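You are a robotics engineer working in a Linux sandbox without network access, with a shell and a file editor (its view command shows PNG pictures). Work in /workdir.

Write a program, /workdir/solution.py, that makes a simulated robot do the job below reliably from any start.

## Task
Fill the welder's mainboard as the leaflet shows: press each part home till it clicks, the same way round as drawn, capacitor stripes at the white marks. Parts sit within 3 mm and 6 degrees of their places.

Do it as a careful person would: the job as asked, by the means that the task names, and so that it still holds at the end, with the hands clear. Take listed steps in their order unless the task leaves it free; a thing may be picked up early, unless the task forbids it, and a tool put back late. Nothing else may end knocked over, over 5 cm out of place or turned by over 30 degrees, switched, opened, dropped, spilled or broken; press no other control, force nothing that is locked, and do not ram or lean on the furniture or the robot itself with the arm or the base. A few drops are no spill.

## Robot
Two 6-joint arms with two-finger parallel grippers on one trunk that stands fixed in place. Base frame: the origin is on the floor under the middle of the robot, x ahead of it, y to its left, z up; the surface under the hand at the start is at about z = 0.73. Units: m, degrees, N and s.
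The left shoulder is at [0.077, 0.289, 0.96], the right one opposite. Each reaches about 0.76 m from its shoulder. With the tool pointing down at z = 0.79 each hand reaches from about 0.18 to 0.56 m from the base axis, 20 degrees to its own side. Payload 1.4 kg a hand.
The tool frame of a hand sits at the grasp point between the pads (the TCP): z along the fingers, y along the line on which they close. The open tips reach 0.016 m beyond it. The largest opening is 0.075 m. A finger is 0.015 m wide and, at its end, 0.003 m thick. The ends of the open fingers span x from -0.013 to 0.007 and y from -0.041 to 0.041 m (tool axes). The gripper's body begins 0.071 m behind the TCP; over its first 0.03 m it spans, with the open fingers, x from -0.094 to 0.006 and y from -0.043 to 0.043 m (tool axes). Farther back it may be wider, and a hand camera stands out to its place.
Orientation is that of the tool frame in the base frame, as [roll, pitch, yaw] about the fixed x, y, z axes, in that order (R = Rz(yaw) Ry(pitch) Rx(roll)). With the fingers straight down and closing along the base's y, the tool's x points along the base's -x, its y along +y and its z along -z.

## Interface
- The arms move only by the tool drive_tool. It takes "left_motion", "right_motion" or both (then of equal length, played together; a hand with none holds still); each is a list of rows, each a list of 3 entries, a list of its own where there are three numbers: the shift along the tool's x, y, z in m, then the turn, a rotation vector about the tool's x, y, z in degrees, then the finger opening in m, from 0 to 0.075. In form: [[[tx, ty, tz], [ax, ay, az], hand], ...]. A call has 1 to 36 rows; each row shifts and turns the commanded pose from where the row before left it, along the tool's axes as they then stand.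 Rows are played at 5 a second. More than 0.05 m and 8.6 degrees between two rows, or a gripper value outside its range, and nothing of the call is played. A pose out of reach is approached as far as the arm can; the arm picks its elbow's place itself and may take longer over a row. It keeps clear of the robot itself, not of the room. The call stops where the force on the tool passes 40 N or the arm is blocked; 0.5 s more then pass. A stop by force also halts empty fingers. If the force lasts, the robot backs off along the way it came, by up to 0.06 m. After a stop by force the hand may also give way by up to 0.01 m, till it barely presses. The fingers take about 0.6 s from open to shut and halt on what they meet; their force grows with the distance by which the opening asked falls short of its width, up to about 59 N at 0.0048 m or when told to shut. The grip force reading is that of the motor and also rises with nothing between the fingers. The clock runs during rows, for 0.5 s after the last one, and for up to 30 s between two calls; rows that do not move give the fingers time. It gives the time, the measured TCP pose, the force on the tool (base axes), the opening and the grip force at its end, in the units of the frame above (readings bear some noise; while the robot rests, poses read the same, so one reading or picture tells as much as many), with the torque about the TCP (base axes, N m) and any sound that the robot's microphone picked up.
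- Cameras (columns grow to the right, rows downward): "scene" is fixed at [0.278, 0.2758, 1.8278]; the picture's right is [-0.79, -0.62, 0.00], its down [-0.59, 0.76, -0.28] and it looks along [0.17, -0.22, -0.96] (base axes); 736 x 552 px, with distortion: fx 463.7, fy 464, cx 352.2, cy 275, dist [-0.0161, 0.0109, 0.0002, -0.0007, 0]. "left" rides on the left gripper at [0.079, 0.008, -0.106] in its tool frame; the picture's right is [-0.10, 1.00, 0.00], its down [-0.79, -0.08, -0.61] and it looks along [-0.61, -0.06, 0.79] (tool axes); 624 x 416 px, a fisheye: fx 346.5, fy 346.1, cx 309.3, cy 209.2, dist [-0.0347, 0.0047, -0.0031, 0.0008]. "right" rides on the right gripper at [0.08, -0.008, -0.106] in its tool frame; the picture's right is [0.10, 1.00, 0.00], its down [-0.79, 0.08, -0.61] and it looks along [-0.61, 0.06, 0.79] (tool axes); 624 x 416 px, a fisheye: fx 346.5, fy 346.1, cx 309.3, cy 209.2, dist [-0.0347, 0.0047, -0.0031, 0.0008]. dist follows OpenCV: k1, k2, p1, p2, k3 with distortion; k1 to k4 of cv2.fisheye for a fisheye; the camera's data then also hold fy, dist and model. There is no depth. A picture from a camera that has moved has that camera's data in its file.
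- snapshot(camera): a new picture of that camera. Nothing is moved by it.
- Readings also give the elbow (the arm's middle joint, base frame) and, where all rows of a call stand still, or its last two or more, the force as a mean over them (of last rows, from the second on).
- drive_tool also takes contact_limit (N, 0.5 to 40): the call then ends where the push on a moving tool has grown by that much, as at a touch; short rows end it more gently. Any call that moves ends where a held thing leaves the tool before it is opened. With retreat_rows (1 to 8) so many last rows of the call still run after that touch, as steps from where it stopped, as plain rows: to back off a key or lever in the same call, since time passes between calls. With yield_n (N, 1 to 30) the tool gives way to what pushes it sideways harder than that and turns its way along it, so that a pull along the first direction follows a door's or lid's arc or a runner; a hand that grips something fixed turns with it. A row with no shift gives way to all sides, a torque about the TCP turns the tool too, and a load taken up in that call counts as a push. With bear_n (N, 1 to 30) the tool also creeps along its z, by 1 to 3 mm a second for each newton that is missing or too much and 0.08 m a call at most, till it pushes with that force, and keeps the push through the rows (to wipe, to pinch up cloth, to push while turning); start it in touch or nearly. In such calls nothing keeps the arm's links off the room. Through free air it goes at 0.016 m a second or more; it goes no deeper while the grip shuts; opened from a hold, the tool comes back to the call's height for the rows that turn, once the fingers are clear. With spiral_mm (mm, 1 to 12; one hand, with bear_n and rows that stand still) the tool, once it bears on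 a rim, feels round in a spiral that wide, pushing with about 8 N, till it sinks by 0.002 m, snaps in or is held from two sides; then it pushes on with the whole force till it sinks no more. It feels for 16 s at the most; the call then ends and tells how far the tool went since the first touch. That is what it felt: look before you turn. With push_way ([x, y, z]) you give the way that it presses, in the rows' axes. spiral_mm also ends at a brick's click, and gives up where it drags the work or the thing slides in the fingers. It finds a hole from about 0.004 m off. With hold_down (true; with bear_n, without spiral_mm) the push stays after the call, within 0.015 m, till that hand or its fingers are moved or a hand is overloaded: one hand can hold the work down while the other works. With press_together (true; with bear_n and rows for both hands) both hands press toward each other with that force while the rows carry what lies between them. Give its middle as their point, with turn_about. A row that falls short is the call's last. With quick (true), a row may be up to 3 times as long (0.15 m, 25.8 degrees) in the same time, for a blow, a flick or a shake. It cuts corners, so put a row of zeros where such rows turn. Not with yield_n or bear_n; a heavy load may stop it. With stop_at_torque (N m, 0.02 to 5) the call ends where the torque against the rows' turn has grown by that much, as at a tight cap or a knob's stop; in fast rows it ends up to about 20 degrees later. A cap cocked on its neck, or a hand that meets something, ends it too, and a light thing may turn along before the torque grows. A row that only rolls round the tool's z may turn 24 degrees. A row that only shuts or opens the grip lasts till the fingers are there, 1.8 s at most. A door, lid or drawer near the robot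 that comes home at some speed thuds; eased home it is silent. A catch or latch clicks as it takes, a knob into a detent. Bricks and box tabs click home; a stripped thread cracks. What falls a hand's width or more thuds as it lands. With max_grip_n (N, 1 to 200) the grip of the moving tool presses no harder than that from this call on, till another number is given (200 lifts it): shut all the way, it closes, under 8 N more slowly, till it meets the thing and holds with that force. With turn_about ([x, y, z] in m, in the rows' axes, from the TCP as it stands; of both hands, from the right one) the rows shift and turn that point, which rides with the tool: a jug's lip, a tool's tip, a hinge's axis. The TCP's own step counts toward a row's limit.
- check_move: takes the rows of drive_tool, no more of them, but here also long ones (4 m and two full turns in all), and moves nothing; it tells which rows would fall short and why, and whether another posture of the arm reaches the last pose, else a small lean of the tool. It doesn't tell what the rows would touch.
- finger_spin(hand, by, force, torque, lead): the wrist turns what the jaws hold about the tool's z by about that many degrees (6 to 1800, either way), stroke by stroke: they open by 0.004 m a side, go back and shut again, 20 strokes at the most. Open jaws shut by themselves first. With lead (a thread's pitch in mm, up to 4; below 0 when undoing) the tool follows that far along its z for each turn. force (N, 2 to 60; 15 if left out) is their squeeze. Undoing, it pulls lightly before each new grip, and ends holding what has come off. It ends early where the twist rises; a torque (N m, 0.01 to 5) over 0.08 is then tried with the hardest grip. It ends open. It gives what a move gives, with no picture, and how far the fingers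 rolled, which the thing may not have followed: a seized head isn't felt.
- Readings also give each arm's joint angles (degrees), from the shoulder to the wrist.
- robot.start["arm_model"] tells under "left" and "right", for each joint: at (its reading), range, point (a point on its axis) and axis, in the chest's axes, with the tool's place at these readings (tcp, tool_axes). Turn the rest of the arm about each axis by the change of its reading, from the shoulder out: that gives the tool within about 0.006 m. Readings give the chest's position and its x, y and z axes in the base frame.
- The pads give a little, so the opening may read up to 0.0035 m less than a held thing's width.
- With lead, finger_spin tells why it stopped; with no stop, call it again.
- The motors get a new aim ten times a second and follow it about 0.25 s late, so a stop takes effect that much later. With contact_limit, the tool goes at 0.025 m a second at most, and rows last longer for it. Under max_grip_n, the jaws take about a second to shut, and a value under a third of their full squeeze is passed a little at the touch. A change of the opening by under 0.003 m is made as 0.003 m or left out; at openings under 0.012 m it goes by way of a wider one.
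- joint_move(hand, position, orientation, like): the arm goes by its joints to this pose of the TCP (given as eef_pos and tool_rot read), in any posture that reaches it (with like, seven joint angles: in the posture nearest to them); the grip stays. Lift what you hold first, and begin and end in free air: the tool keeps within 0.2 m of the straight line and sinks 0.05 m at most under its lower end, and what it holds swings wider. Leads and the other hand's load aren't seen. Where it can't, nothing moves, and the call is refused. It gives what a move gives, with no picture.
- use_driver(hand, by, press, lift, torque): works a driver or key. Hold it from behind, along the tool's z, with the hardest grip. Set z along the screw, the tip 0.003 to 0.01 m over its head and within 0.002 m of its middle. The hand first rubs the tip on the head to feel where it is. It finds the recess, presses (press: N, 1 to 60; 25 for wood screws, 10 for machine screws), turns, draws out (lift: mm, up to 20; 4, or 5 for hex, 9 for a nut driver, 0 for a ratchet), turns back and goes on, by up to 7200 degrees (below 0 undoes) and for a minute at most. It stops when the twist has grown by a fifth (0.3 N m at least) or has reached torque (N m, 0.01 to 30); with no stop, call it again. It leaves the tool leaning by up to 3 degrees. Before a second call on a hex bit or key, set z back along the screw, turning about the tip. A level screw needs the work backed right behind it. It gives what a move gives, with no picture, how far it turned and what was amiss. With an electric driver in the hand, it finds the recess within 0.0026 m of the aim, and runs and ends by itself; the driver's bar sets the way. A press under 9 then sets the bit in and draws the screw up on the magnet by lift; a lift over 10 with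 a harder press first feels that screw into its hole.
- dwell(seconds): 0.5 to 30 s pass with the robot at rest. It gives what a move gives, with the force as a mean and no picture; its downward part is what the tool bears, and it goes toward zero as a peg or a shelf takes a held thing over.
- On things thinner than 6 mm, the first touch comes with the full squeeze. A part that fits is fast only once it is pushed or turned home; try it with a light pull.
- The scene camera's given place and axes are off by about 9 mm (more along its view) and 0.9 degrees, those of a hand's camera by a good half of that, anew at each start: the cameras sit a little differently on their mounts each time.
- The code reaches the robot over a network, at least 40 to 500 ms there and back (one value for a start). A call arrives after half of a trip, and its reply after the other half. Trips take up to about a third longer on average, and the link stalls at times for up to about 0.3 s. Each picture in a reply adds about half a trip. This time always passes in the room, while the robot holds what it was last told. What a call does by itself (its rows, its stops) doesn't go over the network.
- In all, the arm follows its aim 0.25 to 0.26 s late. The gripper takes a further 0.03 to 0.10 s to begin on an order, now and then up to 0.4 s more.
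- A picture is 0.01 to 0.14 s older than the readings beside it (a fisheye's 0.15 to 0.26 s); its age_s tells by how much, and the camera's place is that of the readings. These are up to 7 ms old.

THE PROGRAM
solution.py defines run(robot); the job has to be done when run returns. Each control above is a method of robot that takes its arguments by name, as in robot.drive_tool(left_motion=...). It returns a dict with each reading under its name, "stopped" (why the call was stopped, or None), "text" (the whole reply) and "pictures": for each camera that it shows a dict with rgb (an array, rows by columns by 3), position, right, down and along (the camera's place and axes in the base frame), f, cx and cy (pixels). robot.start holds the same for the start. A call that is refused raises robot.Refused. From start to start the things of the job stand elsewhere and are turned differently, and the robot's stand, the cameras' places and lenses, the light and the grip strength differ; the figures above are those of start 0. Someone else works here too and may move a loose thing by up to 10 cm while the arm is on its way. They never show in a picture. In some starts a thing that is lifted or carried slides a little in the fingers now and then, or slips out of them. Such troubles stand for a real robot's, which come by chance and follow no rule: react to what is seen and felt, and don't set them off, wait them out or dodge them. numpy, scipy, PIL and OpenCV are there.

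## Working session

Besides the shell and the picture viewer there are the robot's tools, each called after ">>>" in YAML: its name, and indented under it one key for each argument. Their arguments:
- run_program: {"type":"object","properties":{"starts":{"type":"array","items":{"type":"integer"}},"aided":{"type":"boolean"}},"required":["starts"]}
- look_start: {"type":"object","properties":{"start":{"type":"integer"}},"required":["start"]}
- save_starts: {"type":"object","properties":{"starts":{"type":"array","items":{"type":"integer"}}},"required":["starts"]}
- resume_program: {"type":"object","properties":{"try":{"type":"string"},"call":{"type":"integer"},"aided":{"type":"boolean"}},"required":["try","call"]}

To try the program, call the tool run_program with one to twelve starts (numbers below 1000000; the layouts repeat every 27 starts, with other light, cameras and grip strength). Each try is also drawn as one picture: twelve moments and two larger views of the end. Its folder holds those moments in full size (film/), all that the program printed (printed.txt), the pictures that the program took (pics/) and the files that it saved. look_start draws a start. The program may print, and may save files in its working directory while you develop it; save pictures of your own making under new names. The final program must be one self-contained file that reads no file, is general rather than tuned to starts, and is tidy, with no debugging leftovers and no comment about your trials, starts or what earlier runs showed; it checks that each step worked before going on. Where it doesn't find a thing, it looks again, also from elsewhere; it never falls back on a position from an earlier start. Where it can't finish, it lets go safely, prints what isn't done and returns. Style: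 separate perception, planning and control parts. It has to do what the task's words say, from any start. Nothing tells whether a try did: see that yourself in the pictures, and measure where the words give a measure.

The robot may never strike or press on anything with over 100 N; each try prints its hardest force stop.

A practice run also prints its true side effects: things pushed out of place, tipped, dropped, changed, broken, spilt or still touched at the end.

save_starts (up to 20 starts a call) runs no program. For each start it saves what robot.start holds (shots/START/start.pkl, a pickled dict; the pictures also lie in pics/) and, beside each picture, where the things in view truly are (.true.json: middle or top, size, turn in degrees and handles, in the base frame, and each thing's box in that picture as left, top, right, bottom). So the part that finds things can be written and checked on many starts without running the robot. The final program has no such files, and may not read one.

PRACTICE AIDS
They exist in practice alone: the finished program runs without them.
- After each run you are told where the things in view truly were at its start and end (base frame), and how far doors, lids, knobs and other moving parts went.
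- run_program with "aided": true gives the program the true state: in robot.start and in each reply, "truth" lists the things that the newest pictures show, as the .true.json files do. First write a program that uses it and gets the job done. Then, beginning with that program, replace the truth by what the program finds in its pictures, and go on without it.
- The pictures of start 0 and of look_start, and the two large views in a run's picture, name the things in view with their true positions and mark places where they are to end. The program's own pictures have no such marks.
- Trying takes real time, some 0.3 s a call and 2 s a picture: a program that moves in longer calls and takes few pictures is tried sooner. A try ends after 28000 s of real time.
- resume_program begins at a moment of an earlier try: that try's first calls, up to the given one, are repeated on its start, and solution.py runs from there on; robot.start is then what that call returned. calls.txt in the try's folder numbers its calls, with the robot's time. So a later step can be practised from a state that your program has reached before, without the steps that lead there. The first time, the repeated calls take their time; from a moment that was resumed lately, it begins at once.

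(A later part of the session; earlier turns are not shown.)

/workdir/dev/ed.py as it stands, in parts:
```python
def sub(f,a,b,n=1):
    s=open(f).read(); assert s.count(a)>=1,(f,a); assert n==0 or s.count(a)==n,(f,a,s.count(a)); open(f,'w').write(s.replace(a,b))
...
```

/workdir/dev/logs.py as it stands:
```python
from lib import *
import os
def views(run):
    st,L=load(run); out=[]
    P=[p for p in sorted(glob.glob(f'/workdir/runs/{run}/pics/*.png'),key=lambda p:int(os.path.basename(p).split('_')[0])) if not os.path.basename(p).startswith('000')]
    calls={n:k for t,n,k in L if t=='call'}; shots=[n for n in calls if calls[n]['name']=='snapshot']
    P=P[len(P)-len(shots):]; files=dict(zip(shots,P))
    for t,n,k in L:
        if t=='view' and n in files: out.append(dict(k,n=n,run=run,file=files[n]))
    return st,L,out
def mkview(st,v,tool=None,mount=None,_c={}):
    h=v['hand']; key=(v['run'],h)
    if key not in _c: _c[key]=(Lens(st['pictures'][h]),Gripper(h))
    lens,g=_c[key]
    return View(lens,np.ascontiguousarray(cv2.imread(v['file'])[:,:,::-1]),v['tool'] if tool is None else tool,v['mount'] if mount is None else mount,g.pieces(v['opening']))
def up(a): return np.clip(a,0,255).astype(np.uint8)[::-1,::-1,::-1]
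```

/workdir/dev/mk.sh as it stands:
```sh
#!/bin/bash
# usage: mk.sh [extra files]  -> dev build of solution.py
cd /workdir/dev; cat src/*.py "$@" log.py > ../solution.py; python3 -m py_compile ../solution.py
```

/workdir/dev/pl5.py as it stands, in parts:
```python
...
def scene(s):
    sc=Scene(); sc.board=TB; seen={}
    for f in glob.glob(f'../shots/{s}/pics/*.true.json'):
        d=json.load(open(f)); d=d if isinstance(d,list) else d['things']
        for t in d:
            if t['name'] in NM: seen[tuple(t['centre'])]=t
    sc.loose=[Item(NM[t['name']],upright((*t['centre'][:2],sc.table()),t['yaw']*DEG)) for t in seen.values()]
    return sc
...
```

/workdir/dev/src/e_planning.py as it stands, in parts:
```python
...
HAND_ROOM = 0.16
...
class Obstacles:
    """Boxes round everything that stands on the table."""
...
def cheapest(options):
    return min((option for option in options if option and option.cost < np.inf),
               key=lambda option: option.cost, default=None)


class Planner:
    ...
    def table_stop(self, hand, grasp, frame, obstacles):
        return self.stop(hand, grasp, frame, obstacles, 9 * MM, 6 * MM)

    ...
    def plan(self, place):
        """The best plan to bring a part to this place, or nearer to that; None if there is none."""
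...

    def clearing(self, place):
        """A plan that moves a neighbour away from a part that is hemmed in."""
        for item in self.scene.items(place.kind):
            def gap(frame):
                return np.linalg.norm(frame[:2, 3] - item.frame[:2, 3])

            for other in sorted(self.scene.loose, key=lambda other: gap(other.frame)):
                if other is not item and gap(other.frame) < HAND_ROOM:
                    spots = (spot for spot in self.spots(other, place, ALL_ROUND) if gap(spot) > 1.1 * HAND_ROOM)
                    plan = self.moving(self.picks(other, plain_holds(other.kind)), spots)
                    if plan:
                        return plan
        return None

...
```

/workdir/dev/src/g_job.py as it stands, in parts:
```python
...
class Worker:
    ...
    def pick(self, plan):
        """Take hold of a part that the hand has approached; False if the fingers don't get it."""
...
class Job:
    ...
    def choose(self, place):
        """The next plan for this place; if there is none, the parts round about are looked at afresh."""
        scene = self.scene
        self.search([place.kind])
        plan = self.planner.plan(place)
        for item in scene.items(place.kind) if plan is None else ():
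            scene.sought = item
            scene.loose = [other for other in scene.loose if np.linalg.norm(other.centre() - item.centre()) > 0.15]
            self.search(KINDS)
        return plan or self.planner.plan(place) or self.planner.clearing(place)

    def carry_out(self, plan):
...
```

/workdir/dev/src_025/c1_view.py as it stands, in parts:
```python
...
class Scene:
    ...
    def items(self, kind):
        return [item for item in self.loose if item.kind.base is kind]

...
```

```bash
cd /workdir/dev; cat src/f_control.py src/d_kinematics.py; cat dv.py log.py
```

```text
# ----------------------------------------------------------------- Control

STIFFNESS = np.array([80.0, 80, 80, 10, 10, 10])
# How far a command must lead its link to drag it backward and forward.
FRICTION = np.radians([[-0.58, -2.25, -0.9, -1.3, -1.22, -0.94], [0.56, 1.75, 0.8, 1.15, 1.17, 0.94]])
# Play between motor and link, and the lead at which it is taken up.
PLAY = np.radians([[0.19, 0.08, 0, 0, 0.12, 0.09], [0.15, 1.6, 1, 1, 1, 0.85]])
# How far a joint strays from where a short move should leave it.
SCATTER = np.radians([0.1, 0.08, 0.2, 0.08, 0.07, 0.1])
SMALLEST_MOVE = np.radians([0.04, 0.04, 0.08, 0.06, 0.06, 0.1])


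class Halted(Exception):
    """The robot has cut a move short."""


class Arm:
    """One arm, moved joint by joint with its friction made up for."""

    def __init__(self, robot, hand, calibration):
        self.robot, self.hand, self.calibration = robot, hand, calibration
        self.chain = calibration.chains[hand]
        self.friction = FRICTION.copy()
        self.jaw = WIDEST
        self.correction = np.eye(4)
        self.push = np.zeros(3)
        self.sounds = []
        self.command = self.chain.read(robot.start, hand)
        self.aim = self.chain.forward(self.command)
        self.in_step = False
        self.take(robot.start)

    def take(self, reply):
        self.reply = reply
        self.sense(self.chain.read(reply, self.hand))
        self.opening = reply[self.hand + "_opening"]
        self.sounds += re.findall(r"\b(snap|pop)", reply.get("text", "").partition("heard:")[2])
        if "heard:" in reply.get("text", ""):  #dev
            say("heard", reply["text"].partition("heard:")[2].split("\n")[0])  #dev

    def sense(self, joints):
        self.joints = joints
        self.links = joints - PLAY[0] * np.clip((self.command - joints) / PLAY[1], -1, 1)

    def tool(self, links=None):
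        return self.correction @ self.calibration.tool(self.hand, self.links if links is None else links)[0]

    def jacobian(self, links, point):
        """How a point that rides with the tool moves and turns, in the base axes."""
        frame, jacobian = self.calibration.tool(self.hand, links)
        return adjoint(pose(-frame[:3, :3] @ point)) @ jacobian

    def reach(self, goal, links=None):
        return self.calibration.reach(self.hand, inverse(self.correction) @ goal,
                                      self.links if links is None else links)

    def jump(self, joints):
        """Let the arm find its own way to these joints; the command is then known exactly."""
        frame = self.chain.forward(joints)
        position = frame[:3, 3].round(4)
        angles = Rotation.from_matrix(frame[:3, :3]).as_euler("xyz", degrees=True).round(1)
        like = np.insert(np.degrees(joints), 2, 0)
        try:
            self.robot.joint_move(hand=self.hand, position=position.tolist(), orientation=angles.tolist(),
                                  like=like.round(1).tolist())
        except self.robot.Refused:
            return
        self.aim = pose(position, Rotation.from_euler("xyz", angles, degrees=True).as_matrix())
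        self.command, self.in_step = joints, True
        self.take(self.robot.dwell(seconds=0.6))

    def regain_step(self):
        """In free air: after a stop, make the robot's command the one that is assumed here."""
        if not self.in_step:
            self.jump(self.links + self.friction.mean(axis=0))

    def lose_step(self):
        """The robot has given up the command; it now holds about the pose that it reads."""
        self.aim, self.command, self.push = read_pose(self.reply, self.hand), self.joints, np.zeros(3)
        self.in_step = False

    def rows_to(self, command):
        """Rows that take the commanded pose to these joints, rounded as the robot rounds them."""
        goal, rows = self.chain.forward(command), []
        step = step_between(self.aim, goal)
        count = int(max(np.linalg.norm(step[:3]) / 0.047, np.linalg.norm(step[3:]) / (8 * DEG))) + 1
        for left in range(count, 0, -1):
            step = step_between(self.aim, goal) / left
            shift, angles = step[:3].round(4), np.degrees(step[3:]).round(2)
            self.aim = self.aim @ pose(shift, turn(np.radians(angles)))
            rows.append([shift.tolist(), angles.tolist(), round(float(self.jaw), 4)])
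        self.command = command
        return rows

    def play(self, commands):
        """Send joint commands, five a second."""
        low, high = self.chain.limits
        commands = np.clip(commands, np.where(np.arange(6) == ELBOW, 0.5 * ELBOW_MIN, low), high)
        rows = [entry for command in commands for entry in self.rows_to(command)]
        for first in range(0, len(rows), 36):
            reply = self.robot.drive_tool(**{self.hand + "_motion": rows[first:first + 36]})
            self.take(reply)
            clipped = "out of reach" in reply["text"]
            # A block between two calls isn't reported; it shows as a firm push that has gone.
            eased = -self.push[2] > 10 and reply[self.hand + "_force"][2] < -0.4 * self.push[2]
            if reply["stopped"] or clipped or eased:
                say("!!", reply["stopped"], re.findall("out of reach.*", reply["text"]), "EASED" * bool(eased and not reply["stopped"]))  #dev
                self.lose_step()
                if clipped and not reply["stopped"]:
                    self.regain_step()
                raise Halted

    def lead(self, sides):
        return np.where(sides > 0, self.friction[1], self.friction[0])

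    def slack(self, share=0.6):
        """A command under which no joint slips."""
        middle = self.friction.mean(axis=0)
        return self.links + middle + share * (np.clip(self.command - self.links, *self.friction) - middle)

    def follow(self, path, least=SMALLEST_MOVE, learn=True):
        """Take the links along a path of joint angles; a joint doesn't turn back for less than the least move."""
        commands, resting = [], self.slack()
        held, sides, run = self.links, np.zeros(6), np.zeros(6)
        for links in path:
            move = links - held
            moving = (np.abs(move) > least) | (move * sides > 0)
            turning = moving & (move * sides <= 0)
            sides = np.where(moving, np.sign(move), sides)
            if turning.any() and not commands:
                commands.append(np.where(turning, held + 0.85 * self.lead(sides), resting))
            run = np.where(turning, 0, run) + moving * np.abs(move)
            held = np.where(moving, links, held)
            commands.append(np.where(sides == 0, resting, held + self.lead(sides)))
        self.push = np.zeros(3)
        fast = np.abs(np.diff([self.links, *path], axis=0)).max() > 4 * DEG
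        self.play(commands + commands[-1:] * (3 if fast else 1))
        astray = np.abs(held - self.links).max() if learn else 0
        if astray > 1.5 * DEG:
            say("out of step", ((held - self.links) / DEG).round(1))  #dev
            self.in_step = False
        if astray > 6 * DEG:
            self.lose_step()
            raise Halted
        if learn and self.in_step:
            miss = np.clip(held - self.links, -0.6 * DEG, 0.6 * DEG) * (run > 0.5 * DEG)
            self.friction += 0.4 * miss * [sides < 0, sides > 0]
            self.friction = np.clip(self.friction, FRICTION - 0.9 * DEG, FRICTION + 0.9 * DEG)

    def line(self, links, goal, shares):
        """The joints at these shares of the straight way to a goal."""
        start, path = self.tool(links), []
        for share in shares:
            links = self.reach(blend(start, goal, share), links)[0]
            path.append(links)
        return path

    def glide(self, *legs):
        """Move the tool in straight lines; a leg is a goal pose and a step length."""
        path = [self.links]
        for goal, pace in legs:
            step = step_between(self.tool(path[-1]), goal)
            count = int(max(np.linalg.norm(step[:3]), 0.3 * np.linalg.norm(step[3:])) / pace) + 2
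            shares = np.arange(1, count + 1) / count
            path += self.line(path[-1], goal, 0.4 * shares + 0.3 * (1 - np.cos(np.pi * shares)))
        self.follow(path[1:], 2 * SMALLEST_MOVE)

    def creep(self, goal):
        """Go slowly toward a pose that the tool may not get to."""
        rows = int(np.linalg.norm(goal[:3, 3] - self.tool()[:3, 3]) / (2.5 * MM)) + 2
        self.follow(self.line(self.links, goal, np.arange(1, rows + 1) / rows), learn=False)

    def landing(self, links, grip, goal):
        """How a held part would miss its goal if the shoulder lowered it, and how the joints change that."""
        jacobian = self.jacobian(links, grip[:3, 3])
        onto_level = np.eye(6)
        onto_level[:2, 2] = -jacobian[:2, SHOULDER] / jacobian[2, SHOULDER]
        return onto_level @ pose_error(self.tool(links) @ grip, goal), onto_level @ jacobian

    def nudge(self, grip, goal, height, leeway):
        """Bring a held part closer to this height over its goal with the fewest joints; False if it is there."""
        error, jacobian = self.landing(self.links, grip, goal)
        error[2] += height
        return self.correct(error, jacobian, leeway)

    def steer(self, goal, leeway):
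        return self.correct(pose_error(self.tool(), goal), self.jacobian(self.links, np.zeros(3)), leeway)

    def correct(self, error, jacobian, leeway):
        error, jacobian = error / leeway, jacobian / leeway[:, None]
        if np.abs(error).max() < 1:
            return False
        options = []
        for count in range(1, 7):
            for chosen in map(list, itertools.combinations(range(6), count)):
                move = np.zeros(6)
                move[chosen] = np.linalg.lstsq(jacobian[:, chosen], error, rcond=None)[0]
                risk = ((jacobian[:, chosen] * SCATTER[chosen]) ** 2).sum()
                options.append((((jacobian @ move - error) ** 2).sum() + risk, move))
        move = min(options, key=lambda option: option[0])[1]
        self.follow([self.links + move * share for share in (0.5, 1)])
        return True

    def lower(self, point, depth):
        """Lower a point that rides with the tool, by the shoulder alone."""
        move = np.eye(6)[SHOULDER] * -depth / self.jacobian(self.links, point)[2, SHOULDER]
        self.follow([self.links + move * share for share in np.linspace(0, 1, 6)[1:]], learn=False)

    def bear(self, point, force, way, goal=None, rows=5):
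        """Press with a point that rides with the tool, ready to give this way, while the tool goes to a goal."""
        shares = np.linspace(0, 1, rows + 1)
        path = [self.links] * len(shares) if goal is None else self.line(self.links, goal, shares)
        jacobians = [self.jacobian(links, point) for links in path]
        giving = np.linalg.solve(jacobians[-1], np.r_[way / np.linalg.norm(way) * MM, 0, 0, 0]) / (0.05 * DEG)
        middle, band = self.friction.mean(axis=0), np.ptp(self.friction, axis=0) / 2
        ready = band * np.clip(giving + (path[-1] - self.links) / (0.3 * DEG), -1, 1)
        commands = [links + middle + ready + jacobian[:3].T @ push / STIFFNESS
                    for links, jacobian, push in zip(path, jacobians, np.linspace(self.push, force, len(shares)))]
        self.push = force
        self.play([commands[0] - 0.15 * ready] + commands[1:] + commands[-1:])

    def relax(self):
        """Slowly take all push off the tool; a firm one in two steps, to feel that it was still there."""
        for share in (0.7, 0) if np.linalg.norm(self.push) > 15 else (0,):
            rows = 2 + int((1 - share) * np.linalg.norm(self.push) / 4)
            rest = self.links + self.friction.mean(axis=0)
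            self.push = share * self.push
            self.play(np.linspace(self.command, rest + share * (self.command - rest), rows + 1)[1:])

    def set_jaw(self, opening):
        self.jaw = min(opening, WIDEST)
        self.play([self.slack(0.85)] * 2)


class Eye:
    """A hand's camera."""

    def __init__(self, robot, arm):
        self.robot, self.arm, self.gripper = robot, arm, Gripper(arm.hand)
        data = robot.start["pictures"][arm.hand]
        self.lens = Lens(data)
        self.mount = self.nominal = inverse(read_camera(data)) @ arm.chain.forward(arm.joints)

    def view(self, data):
        return View(self.lens, data["rgb"], self.arm.tool(), self.mount, self.gripper.pieces(self.arm.opening))

    def look(self):
        """A new view; the camera's data tell where the arm has crept to since its last reading."""
        arm = self.arm
        data = self.robot.snapshot(camera=arm.hand)["pictures"][arm.hand]
        arm.sense(arm.chain.reach(read_camera(data) @ self.nominal, arm.joints)[0])
        return self.view(data)


# --------------------------------------------------------------- Arm model

JOINTS = [0, 1, 3, 4, 5, 6]
SHOULDER, ELBOW = 1, 2
ELBOW_MIN = 25 * DEG


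class Chain:
    """Forward and inverse kinematics of one arm, as its motors read."""

    def __init__(self, start, hand):
        model = start["arm_model"][hand]
        chest = pose(start["chest position"], np.array(start["chest axes"]).T)
        self.zero = np.radians(model["at"])[JOINTS]
        self.limits = np.radians(model["range"])[JOINTS].T
        self.limits[0, ELBOW] = ELBOW_MIN
        self.points = apply(chest, np.array(model["point"])[JOINTS])
        axes = np.array(model["axis"])[JOINTS] @ chest[:3, :3].T
        self.axes = axes / np.linalg.norm(axes, axis=1, keepdims=True)
        tool = chest @ pose(model["tcp"], np.array(model["tool_axes"]).T)
        self.tool = pose(tool[:3, 3], turn(turn_vector(tool[:3, :3])))

    def solve(self, joints):
        """Tool pose and its Jacobian in the base axes."""
        frame, axes, points = np.eye(4), [], []
        for axis, point, angle in zip(self.axes, self.points, joints - self.zero):
            axes.append(frame[:3, :3] @ axis)
            points.append(apply(frame, point))
            rotation = turn(axis * angle)
            frame = frame @ pose(point - rotation @ point, rotation)
        frame = frame @ self.tool
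        axes = np.array(axes)
        return frame, np.vstack([np.cross(axes, frame[:3, 3] - points).T, axes.T])

    def forward(self, joints):
        return self.solve(joints)[0]

    def reach(self, goal, joints):
        """Joints nearest to the goal pose, and how far they miss it."""
        weight = np.array([1, 1, 1, 0.3, 0.3, 0.3])
        for _ in range(30):
            frame, jacobian = self.solve(joints)
            error = weight * pose_error(frame, goal)
            free = np.ones(6, bool)
            for _ in range(2):
                usable = weight[:, None] * jacobian * free
                step = np.linalg.solve(usable.T @ usable + 1e-5 * np.eye(6), usable.T @ error)
                free &= np.where(step > 0, joints < self.limits[1], joints > self.limits[0])
                if free.all():
                    break
            step *= min(1.0, 0.4 / max(np.abs(step).max(), 1e-9))
            moved = np.clip(joints + step, *self.limits)
            if np.abs(moved - joints).max() < 1e-5:
                break
            joints = moved
        return joints, np.linalg.norm(error)

    def read(self, reply, hand):
        """Joint angles refined by the finer reading of the tool's pose."""
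        joints = np.radians(reply[hand + "_joint angles"])[JOINTS]
        frame, jacobian = self.solve(joints)
        error = pose_error(frame, read_pose(reply, hand))
        weight = spread(0.08, 0.05)
        normal = jacobian.T @ weight @ jacobian + np.eye(6) / (0.04 * DEG) ** 2
        return joints + np.linalg.solve(normal, jacobian.T @ weight @ error)


def pose_error(frame, goal):
    """Shift and turn from a pose to a goal, in the base axes."""
    return np.r_[goal[:3, 3] - frame[:3, 3], turn_vector(goal[:3, :3] @ frame[:3, :3].T)]


def read_pose(reply, hand):
    rotation = Rotation.from_euler("xyz", reply[hand + "_tool_rot"], degrees=True)
    return pose(reply[hand + "_eef_pos"], rotation.as_matrix())


def read_camera(data):
    return pose(data["position"], turn(turn_vector(np.array([data["right"], data["down"], data["along"]]).T)))


class Calibration:
    """Each arm's joint and tool offsets and the board's pose, filtered from sightings of the board."""

    def __init__(self, chains):
        self.chains = chains
        self.slots = {hand: np.arange(12) + 12 * k for k, hand in enumerate(chains)}
        self.state = np.zeros(30)
        arm = np.r_[np.array([1.5, 0.7, 0.7, 2, 2, 2]) * DEG, [1.5 * MM] * 2, 2.5 * MM, [0.3 * DEG] * 3]
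        board = np.r_[0.1, 0.1, 6 * MM, 0.1 * DEG, 0.1 * DEG, 20 * DEG]
        self.covariance = np.diag(np.r_[arm, arm, board] ** 2)
        self.board = None

    def offsets(self, hand):
        values = self.state[self.slots[hand]]
        return values[:6], step_pose(values[6:])

    def tool(self, hand, links):
        """The true tool pose, and its Jacobian in the base axes."""
        joints, tip = self.offsets(hand)
        frame, jacobian = self.chains[hand].solve(links + joints)
        return frame @ tip, jacobian

    def reach(self, hand, goal, links):
        joints, tip = self.offsets(hand)
        reached, miss = self.chains[hand].reach(goal @ inverse(tip), links + joints)
        return reached - joints, miss

    def sight(self, hand, links, seen, information):
        """Take in the board's pose as seen in the tool's frame; False if it can't be right."""
        if self.board is None:
            found = self.tool(hand, links)[0] @ seen
            self.board = upright((*found[:2, 3], TABLE + BOARD_HEIGHT), yaw_of(found))
        tool, jacobian = self.tool(hand, links)
        error = step_between(tool @ seen, self.board)
        lever = adjoint(inverse(seen))
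        slope = np.zeros((6, 30))
        slope[:, self.slots[hand]] = -lever @ np.c_[adjoint(pose(rotation=tool[:3, :3].T)) @ jacobian, np.eye(6)]
        slope[:, 24:] = np.eye(6)
        noise = 4 * np.linalg.inv(information + spread(50, 20)) + lever @ np.linalg.inv(spread(0.7, 0.15)) @ lever.T
        weight = np.linalg.inv(slope @ self.covariance @ slope.T + noise)
        if error @ weight @ error > 100:
            return False
        gain = self.covariance @ slope.T @ weight
        step = -gain @ error
        self.state += step
        self.board = self.board @ step_pose(step[24:])
        self.covariance -= gain @ slope @ self.covariance
        return True


_fill = Job.fill
def _limited(self, place):
    if _N[0] > 1250:
        return False
    return _fill(self, place)
Job.fill = _limited
ROUNDS = 9


import pickle as _pk, time as _time, traceback as _tb
_LOG=[]; _N=[0]
def note(tag,**k): _LOG.append((tag,_N[0],k))
_TXT=[]
np.set_printoptions(suppress=True,linewidth=200,legacy='1.25') if int(np.__version__[0])>1 else np.set_printoptions(suppress=True,linewidth=200)
def mmdeg(error): return (error * np.repeat([1 / MM, 1 / DEG], 3)).round(1)
def say(*a):
    _TXT.append(f'{_N[0]:4d} '+' '.join(map(str,a)))
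    with open('say.txt','a') as f: f.write(_TXT[-1]+'\n')
class _Rec:
    def __init__(s,robot): s.r=robot; s.start=robot.start; s.Refused=robot.Refused
    def __getattr__(s,name):
        def call(**k):
            rep=getattr(s.r,name)(**k); _N[0]+=1
            note('call',name=name,args=k,reply={a:({c:{x:y for x,y in p.items() if x!='rgb'} for c,p in b.items()} if a=='pictures' and b else b) for a,b in rep.items()})
            return rep
        return call
_view=Eye.view
def _v(s,data):
    v=_view(s,data); v.n=_N[0]; note('view',hand=s.arm.hand,tool=s.arm.tool(),mount=s.mount,opening=s.arm.opening,links=s.arm.links,joints=s.arm.joints,command=s.arm.command); return v
Eye.view=_v
_run=run
def run(robot):
    t=_time.process_time()
    try: _run(_Rec(robot))
    finally:
        _pk.dump((robot.start,_LOG),open('log.pkl','wb')); print('cpu',round(_time.process_time()-t),' '.join(l.split('RESULT')[1].strip().replace(' ',':') for l in _TXT if 'RESULT' in l and not l.endswith(' 0')))
```

```bash
cd /workdir; ls -d */ | head -50; ls runs 2>/dev/null | tail -30; cat dev/lib.py | head -40; cat dev/pl10.py
```

```text
__pycache__/
dev/
pics/
runs/
shots/
start0/
023_start40
023_start59
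023_start61
023_start66
023_start84
023_start9
024_start59
024_start81
024_start82
024_start83
024_start85
024_start88
024_start89
024_start90
024_start94
024_start95
024_start97
024_start98
025_start100
025_start108
025_start109
025_start110
025_start115
025_start121
025_start81
025_start91
025_start92
025_start93
025_start96
025_start99
import glob,pickle,sys
for _f in sorted(glob.glob('/workdir/dev/src/*.py')): exec(compile(open(_f).read(),_f,'exec'))
from data import *
np.set_printoptions(precision=2,suppress=True,linewidth=220)
def mmdeg(error): return (error * np.repeat([1 / MM, 1 / DEG], 3)).round(1)
from logs import *
import time
if os.environ.get('OLD'): exec(open('/workdir/dev/src_025/e_planning.py').read())
def setup(run):
    st,L,V=views(run)
    lay=[(n,k) for t,n,k in L if t=='layout'][0]; sc=Scene(); sc.board=lay[1]['board']
    cal=Calibration({h:Chain(st,h) for h in SIDES})
    for i,v in enumerate(V):
        if v['n']>lay[0]: break
        w=mkview(st,v); fit=w.fit_board(sc,rough=True)
        if fit.likeness<.55: continue
        cal.sight(v['hand'],v['links'],inverse(w.mount)@fit.frame,fit.information)
        w.hold(sc.board@inverse(fit.frame)@w.mount,w.mount); sc.place_stand(w.paper_votes(sc))
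    sc.loose=[Item(KINDS[k],f) for k,f in lay[1]['loose']]; sc.move_board(cal.board)
    return Planner(cal,sc),sc
if __name__=='__main__':
  for run in sys.argv[1:]:
    pl,sc=setup(run); out=[]; t=time.time()
    for place in LEAFLET:
        for _ in range(6):
            p=pl.plan(place); c=''
            if p is None: p=pl.clearing(place); c='CLEAR'
            if p is None: out.append(place.label+':NONE'); break
            if p.place is None:
                out.append(f'{place.label}:det{c}{p.cost:.0f}'); p.pick.item.frame=p.spot; continue
            if p.cost>5 or place.label in('C4','C5','C6'): out.append(f'{place.label}:{p.pick.hand[0]}{tilt_of(p.pick.grasp.tool)/DEG:.0f}/{p.cost:.0f}')
            sc.loose.remove(p.pick.item); sc.filled.append(place); break
    print(run,*out,round(time.time()-t),flush=True)
```

```bash
cd /workdir/runs; grep -h "PLAN" 02[2-5]_*/say.txt | awk '{for(i=1;i<=NF;i++) if($i=="cost") print int($(i+1)/3)*3}' | sort -n | uniq -c; grep "PLAN" 02[2-5]_*/say.txt | awk '{for(i=1;i<=NF;i++) if($i=="cost" && $(i+1)>14) print}' | head -40
```

```text
    700 0
     93 3
     40 6
     20 9
     11 12
      8 15
      2 18
      1 24
      1 27
      2 30
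      2 36
022_start59/say.txt: 295 PLAN X1 right tilt 30 side -1 cost 15.5 [ 0.429 -0.31   0.727] 
022_start59/say.txt: 367 PLAN X2 right tilt 0 side 1 cost 16.1 [ 0.309 -0.396  0.73 ] 
022_start59/say.txt: 377 PLAN X2 right tilt 5 side 1 cost 18.4 [ 0.309 -0.396  0.73 ] 
022_start59/say.txt: 387 PLAN X2 right tilt 0 side 1 cost 20.5 [ 0.309 -0.395  0.729] 
022_start59/say.txt: 908 PLAN G1 right tilt 25 side 1 cost 15.1 [ 0.553 -0.408  0.725] 
022_start59/say.txt:1071 PLAN L1 right tilt 40 side 0 cost 15.4 [ 0.588 -0.269  0.725] DETOUR choke h26 -> choke [ 0.56 -0.2 ] h2 t40
022_start59/say.txt:1083 PLAN L1 right tilt 20 side 0 cost 16.7 [ 0.591 -0.269  0.724] DETOUR choke h26 -> choke [ 0.56 -0.2 ] h2 t20
022_start59/say.txt:1094 PLAN L1 right tilt 30 side 0 cost 16.7 [ 0.587 -0.27   0.727] DETOUR choke h-66 -> choke [ 0.56 -0.2 ] h-63 t30
022_start59/say.txt:1174 PLAN T1 right tilt 30 side 1 cost 14.1 [ 0.654 -0.249  0.725] 
022_start59/say.txt:1186 PLAN T1 right tilt 35 side 1 cost 14.4 [ 0.654 -0.255  0.724] 
022_start59/say.txt:1197 PLAN T1 right tilt 40 side -1 cost 15.7 [ 0.654 -0.26   0.725] 
022_start66/say.txt: 487 PLAN T1 right tilt 40 side 0 cost 32.2 [ 0.632 -0.212  0.722] DETOUR transformer h-16 -> transformer [ 0.56 -0.28] h-1 t40
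022_start66/say.txt: 535 PLAN C4 left tilt 45 side 0 cost 38.4 [0.598 0.347 0.725] 
022_start68/say.txt: 101 PLAN F1 F2 left tilt 10 side 0 cost 30.6 [0.417 0.453 0.728] DETOUR cover h66 -> cover [0.48 0.32] h90 t10
024_start82/say.txt: 576 PLAN C4 left tilt 40 side 0 cost 16.0 [0.575 0.242 0.723] 
024_start89/say.txt: 537 PLAN C4 left tilt 40 side 0 cost 25.4 [0.556 0.301 0.731] 
025_start93/say.txt: 490 PLAN T1 right tilt 40 side 1 cost 29.7 [ 0.632 -0.21   0.725] 
025_start93/say.txt: 523 PLAN C4 left tilt 45 side 0 cost 36.7 [0.596 0.35  0.726] 
```

```bash
cd /workdir/dev; cat ed.py; python3 - <<'E'
from ed import sub
sub('src/e_planning.py','''    def clearing(self, place):
        """A plan that moves a neighbour away from a part that is hemmed in."""
        for item in self.scene.items(place.kind):
            def gap(frame):
                return np.linalg.norm(frame[:2, 3] - item.frame[:2, 3])

            for other in sorted(self.scene.loose, key=lambda other: gap(other.frame)):
                if other is not item and gap(other.frame) < HAND_ROOM:
''','''    def hinders(self, other, pick):
        """Whether a pick would be much easier without this neighbour."""
        tight, free = (self.table_stop(pick.hand, pick.grasp, pick.item.frame, Obstacles(self.scene, without)).cost
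                       for without in ([pick.item], [pick.item, other]))
        return tight > free + 12

    def clearing(self, place, pick):
        """A plan that moves away a neighbour which hinders this pick, or any near one if no pick is possible."""
        for item in [pick.item] if pick else self.scene.items(place.kind):
            def gap(frame):
                return np.linalg.norm(frame[:2, 3] - item.frame[:2, 3])

            for other in sorted(self.scene.loose, key=lambda other: gap(other.frame)):
                if other is not item and gap(other.frame) < HAND_ROOM and (pick is None or self.hinders(other, pick)):
''')
sub('src/g_job.py','''        return plan or self.planner.plan(place) or self.planner.clearing(place)
''','''        plan = plan or self.planner.plan(place)
        return cheapest([plan, self.planner.clearing(place, plan and plan.pick)])
''')
sub('pl10.py','''            if p is None: p=pl.clearing(place); c='CLEAR'
''','''            q=cheapest([p,pl.clearing(place,p and p.pick)]); c='CLEAR'*(q is not p); p=q
''')
E
(timeout 500 python3 pl10.py 025_start81 025_start108 025_start93 > /tmp/o1.txt 2>&1 & timeout 500 python3 pl10.py 025_start115 024_start59 024_start89 > /tmp/o2.txt 2>&1; wait); cat /tmp/o1.txt /tmp/o2.txt
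```

```text
def sub(f,a,b,n=1):
    s=open(f).read(); assert s.count(a)>=1,(f,a); assert n==0 or s.count(a)==n,(f,a,s.count(a)); open(f,'w').write(s.replace(a,b))
def between(f,a,b,new):
    s=open(f).read(); i=s.index(a); j=s.index(b,i) if b else len(s); open(f,'w').write(s[:i]+new+s[j:])
025_start81 F2:det1 C5:r35/1 C6:r25/1 L1:detCLEAR0 C4:l40/3 12
025_start108 F2:det1 C5:r35/1 C6:r25/1 L1:r35/8 C4:l40/3 11
025_start93 F1:det1 F2:det1 F1 F2:det3 D1:det3 C5:l-5/3 C6:r25/0 Q2:det7 T1:r35/27 C4:l20/0 23
025_start115 C5:l20/0 C6:r15/3 G2:det1 C4:l40/2 12
024_start59 C5:r35/1 C6:r20/4 T1:det4 C4:l40/2 12
024_start89 C5:l25/0 C6:r20/0 C4:l40/10 11
```

```bash
cd /workdir/dev; cat src/c1_view.py
```

```text
TABLE = 0.73
WORK_AREA = np.array([[0.24, -0.62], [0.72, 0.62]])
SIGHT = 0.42
UNLIKE = 9.0
# Cells of the table behind the board, in the board's frame.
BEHIND_BOARD = np.dstack(np.meshgrid(row(181, 5 * MM), np.arange(0.09, 0.3, 5 * MM), -BOARD_HEIGHT))


class Item:
    """A loose part and where it was last seen; a stray one wasn't found as the parts are laid out."""

    def __init__(self, kind, frame, stray=False):
        self.kind, self.frame, self.stray = kind, frame, stray
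        self.merit = self.likeness = self.fill = 0.0

    def centre(self):
        return apply(self.frame, self.kind.middle)

    def squared(self):
        return upright(self.frame[:3, 3], yaw_of(self.frame))

    def shows(self):
        """Whether its edges and its colours match fairly, or one of them well: shadow turns a white part grey."""
        return (self.likeness > 0.5 and self.fill > 0.1) or self.likeness + self.fill > 0.8


class Scene:
    """What is known of the board and its parts.

    sought is the part in work, as last known; dropped, the kinds of which one may have fallen on the board.
    """

    def __init__(self):
        self.board = None
        self.filled = []
        self.loose = []
        self.sought = None
        self.dropped = set()
        self.paper = np.zeros(BEHIND_BOARD.shape[:2], np.float32)
        self.stand = None

    def place_stand(self, votes):
        """Put the leaflet's stand, in the board's frame, where a strip of paper has mat before it and at both sides."""
        self.paper += votes
        foot = best_placing(self.paper, BEHIND_BOARD, range(-21, 22, 3), lambda points: (
            2 * within(points, (-0.21, 0), (0.21, 0.03)) - within(points, (-0.24, -0.03), (0.24, 0.03))))
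        self.stand = foot @ pose((0, -4 * MM, 0), turn([-12 * DEG, 0, 0]))

    def move_board(self, board):
        """Take a better estimate of the board's pose; the parts were placed by it."""
        for item in self.loose:
            item.frame = board @ inverse(self.board) @ item.frame
        self.board = board

    def items(self, kind):
        return [item for item in self.loose if item.kind.base is kind]

    def missing(self, kind):
        """How many parts of this kind are neither seated nor known to lie somewhere."""
        return sum(place.kind is kind and place not in self.filled for place in LEAFLET) - len(self.items(kind))

    def table(self):
        return self.board[2, 3] - BOARD_HEIGHT

    def on_table(self):
        return [item for item in self.loose if item.frame[2, 3] < self.table() + BOARD_HEIGHT / 2]

    def board_pieces(self):
        return ([(BARE_BOARD, HERE)] + [(place.shape, place.frame) for place in LEAFLET]
                + [(shape, place.seat) for place in self.filled for shape, _ in place.kind.pieces])


def within(points, low, high):
    return ((points[..., :2] > low) & (points[..., :2] < high)).all(axis=-1)


def best_placing(votes, cells, yaws, pattern):
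    """The pose, among these cells and degrees of yaw, at which a pattern of weights gathers the most votes."""
    steps = row(101, cells[0, 1, 0] - cells[0, 0, 0])
    offsets, placings = np.dstack(np.meshgrid(steps, steps, 0)), []
    for yaw in np.radians(yaws):
        score = cv2.filter2D(votes, -1, np.float32(pattern(offsets @ turn(UP * yaw))), borderType=cv2.BORDER_CONSTANT)
        placings.append((score.max(), upright(cells[np.unravel_index(score.argmax(), score.shape)], yaw)))
    return max(placings, key=lambda placing: placing[0])[1]


def disc(radius):
    return cv2.getStructuringElement(cv2.MORPH_ELLIPSE, (2 * radius + 1,) * 2)


def mat_blue(image):
    red, green, blue = np.moveaxis(image, -1, 0)
    return (blue > 1.15 * red) & (blue > green) & (green > 0.72 * blue) & (blue > 80)


def tones(image):
    return np.log(np.asarray(image, np.float32) + 30)


def mismatch(seen, expected, shade, tint):
    """How unlike two colours are, given their leeway in brightness and in hue."""
    difference = tones(seen) - tones(expected)
    light = difference.mean(axis=-1)
    hue = ((difference - light[..., None]) ** 2).sum(axis=-1)
    return np.minimum((light / shade) ** 2 + hue / tint ** 2, UNLIKE)


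def surface(image, region, colour):
    """A plain surface's colour across the picture, continued under what lies on it."""
    small = cv2.resize(image, None, fx=0.25, fy=0.25, interpolation=cv2.INTER_AREA)
    region = cv2.resize(np.float32(region), None, fx=0.25, fy=0.25, interpolation=cv2.INTER_AREA) > 0.99
    plain = np.float32(colour)
    for shade, tint, reach in ((0.3, 0.07, 10), (0.16, 0.05, 6), (0.13, 0.04, 4), (0.12, 0.035, 3)):
        weight = np.float32(region * (1 - mismatch(small, plain, shade, tint) / UNLIKE) ** 2 + 1e-6)
        stack = np.dstack([small * weight[..., None], weight])
        stack = blurred(stack, reach) + 0.01 * blurred(stack, 4 * reach)
        plain = stack[..., :3] / stack[..., 3:]
    return cv2.resize(plain, image.shape[1::-1])


def grip_prior(kind, grip, slide, sink, pitch):
    """How far a held part may slide between the pads, sink, and pitch about them."""
    closing, up = np.eye(3)[1], grip[:3, 2]
    frame = pose(apply(grip, kind.pinch), np.c_[np.cross(closing, up), closing, up])
    return carried(spread((slide, 0.7, sink), (1, pitch, 5 if kind.round else 1)), inverse(frame) @ grip)


class View(Picture):
    """A hand camera's picture with its place in the room."""

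    def __init__(self, lens, rgb, tool, mount, hand_pieces):
        super().__init__(lens, rgb, UP)
        self.hand = Body(hand_pieces, mount)
        self.whole = np.r_[0, 0, lens.size]
        self.hold(tool, mount)
        self.balance()

    def hold(self, tool, mount):
        """Set the tool's pose in the room, and before the camera."""
        self.camera, self.mount = tool @ inverse(mount), mount
        self.up, self.hand.frame = self.camera[2, :3], mount

    def balance(self):
        """Scale the colours so that the mat has its usual one."""
        image = self.image[::4, ::4]
        mat = mat_blue(image) & (image[..., 2] < 250)
        if mat.sum() > 200:
            self.image *= np.float32(MAT) / np.median(image[mat], axis=0)

    def body(self, pieces, frame, glossy=False):
        return Body(pieces, inverse(self.camera) @ frame, glossy)

    def part(self, item):
        return self.body(item.kind.pieces, item.frame, item.kind is FUSE)

    def fixtures(self, scene):
        return [self.body(scene.board_pieces(), scene.board), self.body([(CRADLE, HERE)], scene.board), self.hand]

    def scenery(self, scene, without=None):
        return self.fixtures(scene) + [self.part(item) for item in scene.loose if item is not without]

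    def ground(self, pixels, height):
        """Where the rays through these pixels meet a level plane."""
        rays = self.lens.ray(pixels) @ self.camera[:3, :3].T
        return self.camera[:3, 3] + rays * (height - self.camera[2, 3]) / np.minimum(rays[..., 2:], -0.05)

    def pixel(self, point):
        return self.lens.project(apply(inverse(self.camera), point))

    def sample(self, layer, points):
        return cv2.remap(layer, np.float32(self.pixel(points)), None, cv2.INTER_LINEAR)

    def exposure(self, body, others):
        """The share of a body that is in the picture and not hidden."""
        pixels = self.lens.project(body.points())
        window = self.lens.window(body.points(), 1)
        if (window[2:] - window[:2]).min() < 4:
            return 0.0
        shown, alone = (Rendering(self.lens, bodies, window, self.up, 1).mask(0).sum()
                        for bodies in ([body] + others, [body]))
        return shown / max(alone, 1) * ((pixels > 0) & (pixels < self.lens.size)).all(axis=1).mean()

    def guess_board(self):
        """The board's rough pose: where a rectangle of its size takes in the most green and the least mat."""
        red, green, blue = np.moveaxis(blurred(self.image, 1.5), -1, 0)
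        votes = np.float32((green > 1.25 * red) & (green > 1.15 * blue)) - ((blue > 1.25 * red) & (blue > 1.1 * green))
        votes[Rendering(self.lens, [self.hand], self.whole, self.up, 1).mask(0)] = 0
        cells = np.dstack(np.meshgrid(*(np.arange(*span, 4 * MM) for span in WORK_AREA.T), TABLE + BOARD_HEIGHT))
        corner = BARE_BOARD.outline.max(axis=0)[:2]
        return best_placing(self.sample(votes, cells), cells, range(-135, -45, 2),
                            lambda points: within(points, -corner, corner))

    def paper_votes(self, scene):
        """For the cells behind the board: 1 where something covers the mat, -1 where it is bare, 0 where unseen."""
        votes = np.float32(1 - 2 * mat_blue(blurred(self.image, 1.5)))
        votes[Rendering(self.lens, self.scenery(scene), self.whole, self.up, 1).patch > 0] = 0
        return self.sample(votes, apply(scene.board, BEHIND_BOARD))

    def fit_board(self, scene, rough=False, extra=()):
        """The board's pose before the camera."""
        bodies = self.scenery(scene) + list(extra)
        if rough:
            whole = [Body(bodies[0].pieces + bodies[1].pieces, bodies[0].frame), self.hand]
            self.slide(whole, 0, 60, 5)
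            bodies[0].frame = self.fit(whole, 0, spread(20, 5), (8, 6, 4, 3)).frame
        for scale in (3, 1.8, 1):
            bodies[1].frame = bodies[0].frame
            fit = self.fit(bodies, 0, spread(5, 1.5), (scale,))
        return fit

    def fit_item(self, item, others, prior, reach=0, scales=(4, 2.5, 1.5, 1)):
        """A part's pose in the room; the prior is in the room's axes."""
        bodies = [self.part(item)] + others
        if reach:
            self.slide(bodies, 0, reach, 2.5)
            self.keep_height(bodies[0], item)
        fit = self.fit(bodies, 0, carried(prior, pose(rotation=item.frame[:3, :3])), scales)
        fit.frame = self.camera @ fit.frame
        return fit

    def find_held(self, kind, taken, scene):
        """The held part's pose before the camera, and whether it has slid from where it was taken."""
        others = self.scenery(scene)

        def fitted(grip, *leeway):
            bodies = [Body(kind.pieces, self.mount @ grip)] + others
            return self.fit(bodies, 0, grip_prior(kind, grip, *leeway), (2.5, 1.5, 1, 1))

        def best(fits):
            return max(fits, key=lambda fit: fit.likeness)

        fit = unmoved = fitted(taken, 0.2, 3, 0.03)
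        depths = np.arange(4 * MM, kind.size[2] - kind.tips - 2 * MM, 5 * MM)
        if fit.likeness < 0.8:
            sunk = best(fitted(taken @ pose(-UP * depth), 0.2, 2, 0.03) for depth in depths)
            fit = sunk if sunk.likeness > max(fit.likeness + 0.15, 0.65) else fit
        if fit.likeness < 0.55 and kind is not FUSE:
            swung = best(fitted(turned(taken @ pose(-UP * depth), kind.pinch + UP * depth, [0, pitch * DEG, 0]), 3, 4, 5)
                         for depth in (0, 8 * MM) for pitch in (-39, -26, -13, 13, 26, 39))
            if swung.likeness > max(fit.likeness + 0.25, 0.7) and angle_between(fit.frame, swung.frame) > 11 * DEG:
                fit = swung
        return fit, fit is not unmoved

    def keep_height(self, body, item):
        """Move a body along its ray, back to the item's height."""
        seen = apply(body.frame, item.kind.middle)
        share = (item.centre()[2] - self.camera[2, 3]) / min(self.camera[2, :3] @ seen, -0.02)
        body.frame = shifted(body.frame, seen * (share - 1))


def find_mount(opened, shut):
    """Where the tool truly sits before the camera, from views of the open and of the shut fingers."""
    prior, pairs = carried(spread((2.8, 2.8, 5.5), 0.4), opened.mount), []
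    for depth in np.arange(-21, 22, 7) * MM:
        bodies = [Body(opened.hand.pieces, shifted(opened.mount, UP * depth))]
        opened.slide(bodies, 0, 45, 3)
        first = opened.fit(bodies, 0, prior, (6, 4, 3, 3, 2, 2, 1.5, 1, 1), opened.mount)
        bodies = [Body(shut.hand.pieces, first.frame)]
        pairs.append((first, shut.fit(bodies, 0, prior + 0.1 * first.information, (2, 1.5, 1, 1))))
    first, second = max(pairs, key=lambda pair: sum(fit.likeness * fit.support for fit in pair))
    return Fit(second.frame, likeness=min(first.likeness, second.likeness))


class Search:
    """Finds the loose parts in a view: what the bare scene doesn't explain is matched to them."""

    def __init__(self, view, scene):
        self.view, self.scene = view, scene
        bare = view.fixtures(scene) + [view.body([(STAND, HERE)], scene.board @ scene.stand)]
        drawn = Rendering(view.lens, bare, view.whole, view.up, 1)
        points = view.ground(np.dstack(np.meshgrid(*map(np.arange, view.lens.size))), scene.table())[..., :2]
        near = within(points, *WORK_AREA) & (np.linalg.norm(points - view.camera[:2, 3], axis=-1) < SIGHT)
        on_mat = drawn.patch == 0
        on_board, on_sockets = ((drawn.paints == paint).all(axis=1)[drawn.patch] for paint in (PCB, BLACK))
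        self.novelty = mismatch(view.image, drawn.paint(drawn.match_colours(view.image, 1.5)), 0.3, 0.1)
        for region, colour, tint in ((on_mat, MAT, 0.035), (on_board, PCB, 0.07)):
            plain = surface(view.image, region & near, colour)
            shade = np.where(view.image.sum(axis=-1) < plain.sum(axis=-1), 0.17, 0.09)
            self.novelty[region] = mismatch(view.image, plain, shade, tint)[region]
        table = self.table_top(points, on_mat & near & (mismatch(view.image, MAT, 0.3, 0.06) < 4))
        self.on_mat, self.on_board = (cv2.erode(np.uint8(region & near), disc(2)) > 0
                                      for region in (on_mat & table, on_board | on_sockets))

    @staticmethod
    def table_top(points, mat):
        """Pixels that lie within the outline of the mat."""
        mat = cv2.erode(np.uint8(mat), disc(2)) > 0
        cells = np.clip((points - WORK_AREA[0]) / (2 * MM), 0, 999).astype(np.int32)
        plan = np.zeros((1000, 1000), np.uint8)
        if mat.any():
            cv2.fillConvexPoly(plan, cv2.convexHull(cells[mat]), 1)
        return plan[cells[..., 1], cells[..., 0]] > 0

    def run(self):
        """Bring the scene's loose parts up to date; gives the new ones."""
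        scene, sought = self.scene, self.scene.sought
        self.update()
        poses = laid_out_poses(scene.table())
        if sought is None or scene.missing(sought.kind.base) <= 0:
            return self.discover(poses, self.on_mat)
        lost = sought.kind.base
        found = self.discover({**poses, **stray_poses(sought, scene.table())}, self.on_mat, lost)
        if scene.missing(lost) > 0 and lost in scene.dropped:
            found += self.discover(stray_poses(sought, scene.board[2, 3] + 3 * MM), self.on_board, lost)
        return found

    def update(self):
        """Follow the known parts that are in view, and forget those that have gone."""
        view, scene = self.view, self.scene
        for item in sorted(scene.loose, key=self.distance):
            others = view.scenery(scene, item)
            if self.distance(item) > SIGHT or view.exposure(view.part(item), others) < 0.75:
                continue
            found = self.refined(item, others, reach=14)
            if found.shows() and not self.overlaps(found, item) and not (item.stray and self.mistaken(found, others)):
                item.frame, item.likeness = found.frame, found.likeness
            else:
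                scene.loose.remove(item)

    def mistaken(self, item, others):
        """Whether the same part in another attitude matches clearly better."""
        rival = self.explain(self.view.pixel(item.centre()), stray_poses(item, item.frame[2, 3]), others)
        return rival is not None and rival.merit > 1.25 * item.merit + 25

    def discover(self, poses, region, lost=None):
        """Add to the scene the parts that lie in a region, each in one of its given poses."""
        view, found = self.view, []
        left = np.float32(region & (self.novelty > 0.6 * UNLIKE))
        for item in self.scene.loose:
            left[self.covered(item)] = 0
        for _ in range(20):
            _, strength, _, seed = cv2.minMaxLoc(blurred(left, 3.5) * left)
            if strength < 0.55:
                break
            item = self.explain(np.array(seed), poses, view.scenery(self.scene))
            cv2.circle(left, seed, 12, 0, -1)
            if item and item.fill > 0.25 and item.likeness > 0.72:
                item.stray = item.kind.base is lost
                left[self.covered(item)] = 0
                if self.stands_out(item):
                    self.scene.loose.append(item)
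                    found.append(item)
        return found

    def distance(self, item):
        return np.linalg.norm(item.centre() - self.view.camera[:3, 3])

    def covered(self, item, margin=4):
        drawn = Rendering(self.view.lens, [self.view.part(item)], self.view.whole, self.view.up, 1)
        return cv2.dilate(np.uint8(drawn.mask(0)), disc(margin)) > 0

    def stands_out(self, item):
        """Whether a part is in full view, and more than a piece of the leaflet or another large thing."""
        view, scene = self.view, self.scene
        if within(apply(inverse(scene.board @ scene.stand), item.centre()), (-0.26, -0.02), (0.26, 0.2)):
            return False
        around = self.covered(item, 9) & ~self.covered(item)
        for other in scene.loose:
            around &= ~self.covered(other)
        return (around.any() and (self.novelty[around] > 0.6 * UNLIKE).mean() < 0.4
                and view.exposure(view.part(item), view.scenery(scene)) > 0.75 and not self.overlaps(item))

    def overlaps(self, item, former=None):
        return any(np.linalg.norm(item.centre() - other.centre()) < 0.4 * (min(item.kind.size) + min(other.kind.size))
                   for other in self.scene.loose if other is not former)

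    def explain(self, seed, poses, others):
        """The part that best accounts for the pixels round a seed."""
        guesses = [sorted((self.placed(kind, frame, seed) for frame in frames), key=lambda item: -item.merit)[:2]
                   for kind, frames in poses.items()]
        leading = sorted(guesses, key=lambda pair: -pair[0].merit)[:3 if len(poses) == len(KINDS) else 5]
        fitted = [self.refined(item, others) for pair in leading for item in pair if item.merit > 0]
        return max(fitted, key=lambda item: item.merit, default=None)

    def placed(self, kind, frame, seed):
        """A part in this attitude, moved round the seed to where its colours match best."""
        view = self.view
        height = apply(frame, kind.middle)[2]
        item = Item(kind, shifted(frame, view.ground(seed, height) - apply(frame, kind.middle)))
        body = view.part(item)
        reach = int(0.4 * np.ptp(view.lens.project(body.points()), axis=0).max()) + 2
        _, item.merit, _, best = cv2.minMaxLoc(self.gains([body], reach)[0])
        item.frame = shifted(item.frame, view.ground(seed + best - reach, height) - item.centre())
        return item

    def gains(self, bodies, reach):
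        """By how many pixels the first body explains the picture better, at each shift; and its area."""
        view = self.view
        window = view.lens.window(bodies[0].points(), 1)
        total = np.zeros((2 * reach + 1,) * 2, np.float32)
        if (window[2:] - window[:2]).min() < 4:
            return total, 1
        drawn = Rendering(view.lens, bodies, window, view.up, 1)
        size, middle = tuple(window[2:] - window[:2] + 2 * reach), tuple((window[2:] + window[:2] - 1) / 2)
        image, novelty = (cv2.getRectSubPix(np.float32(layer), size, middle) for layer in (view.image, self.novelty))
        shown = drawn.mask(0)
        levels = np.round(drawn.colours[:, 0] / drawn.paints[:, 0] * 3)
        classes = np.unique(np.c_[drawn.paints, levels], axis=0, return_inverse=True)[1].ravel()[drawn.patch]
        for index in np.unique(classes[shown]):
            mask = shown & (classes == index)
            colour = drawn.colours[drawn.patch[mask]].mean(axis=0)
            gain = novelty - mismatch(image, colour, 0.27, 0.075 + 0.3 * tones(colour).std()) - 1
            total += cv2.matchTemplate(np.float32(gain), np.float32(mask), cv2.TM_CCORR)
        return total / UNLIKE, max(shown.sum(), 1)

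    def refined(self, item, others, reach=0):
        """The item fitted to the picture; its merit is the area that it explains, by how well."""
        fit = self.view.fit_item(item, others, spread((8, 8, 2.5), (1, 1, 20)), reach, (3, 2, 1.3, 1))
        item = Item(item.kind, fit.frame, item.stray)
        gain, area = self.gains([self.view.part(item)] + others, 0)
        item.likeness, item.fill = fit.likeness, gain[0, 0] / area
        item.merit = gain[0, 0] * max(fit.likeness - 0.5, 0) ** 2
        return item


def laid_out_poses(table):
    """Upright poses in which the parts are laid out."""
    return {kind: [upright(UP * table, (yaw - 90) * DEG) for yaw in (-36, -12, 12, 36)] for kind in KINDS}


def stray_poses(last, level):
    """Poses in which a part may have come to rest; of those that look the same, the nearest to its last one."""
    base, before, poses = last.kind.base, last.frame @ last.kind.attitude, {}
    alike = range(0, 360, 360 if base.sided else 90 if base is COVER else 180)
    for kind, yaw in itertools.product(base.stances, range(0, 360, 24)):
        frame = upright(UP * level, yaw * DEG)
        turns = [angle_between(before, frame @ kind.attitude @ upright(0, spin * DEG)) for spin in alike]
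        if turns[0] < min(turns) + 15 * DEG:
            poses.setdefault(kind, []).append(frame)
    return poses
```

```bash
cd /workdir/dev; cp -r src src_026; ./mk.sh dv.py
```

```text
(no output)
```

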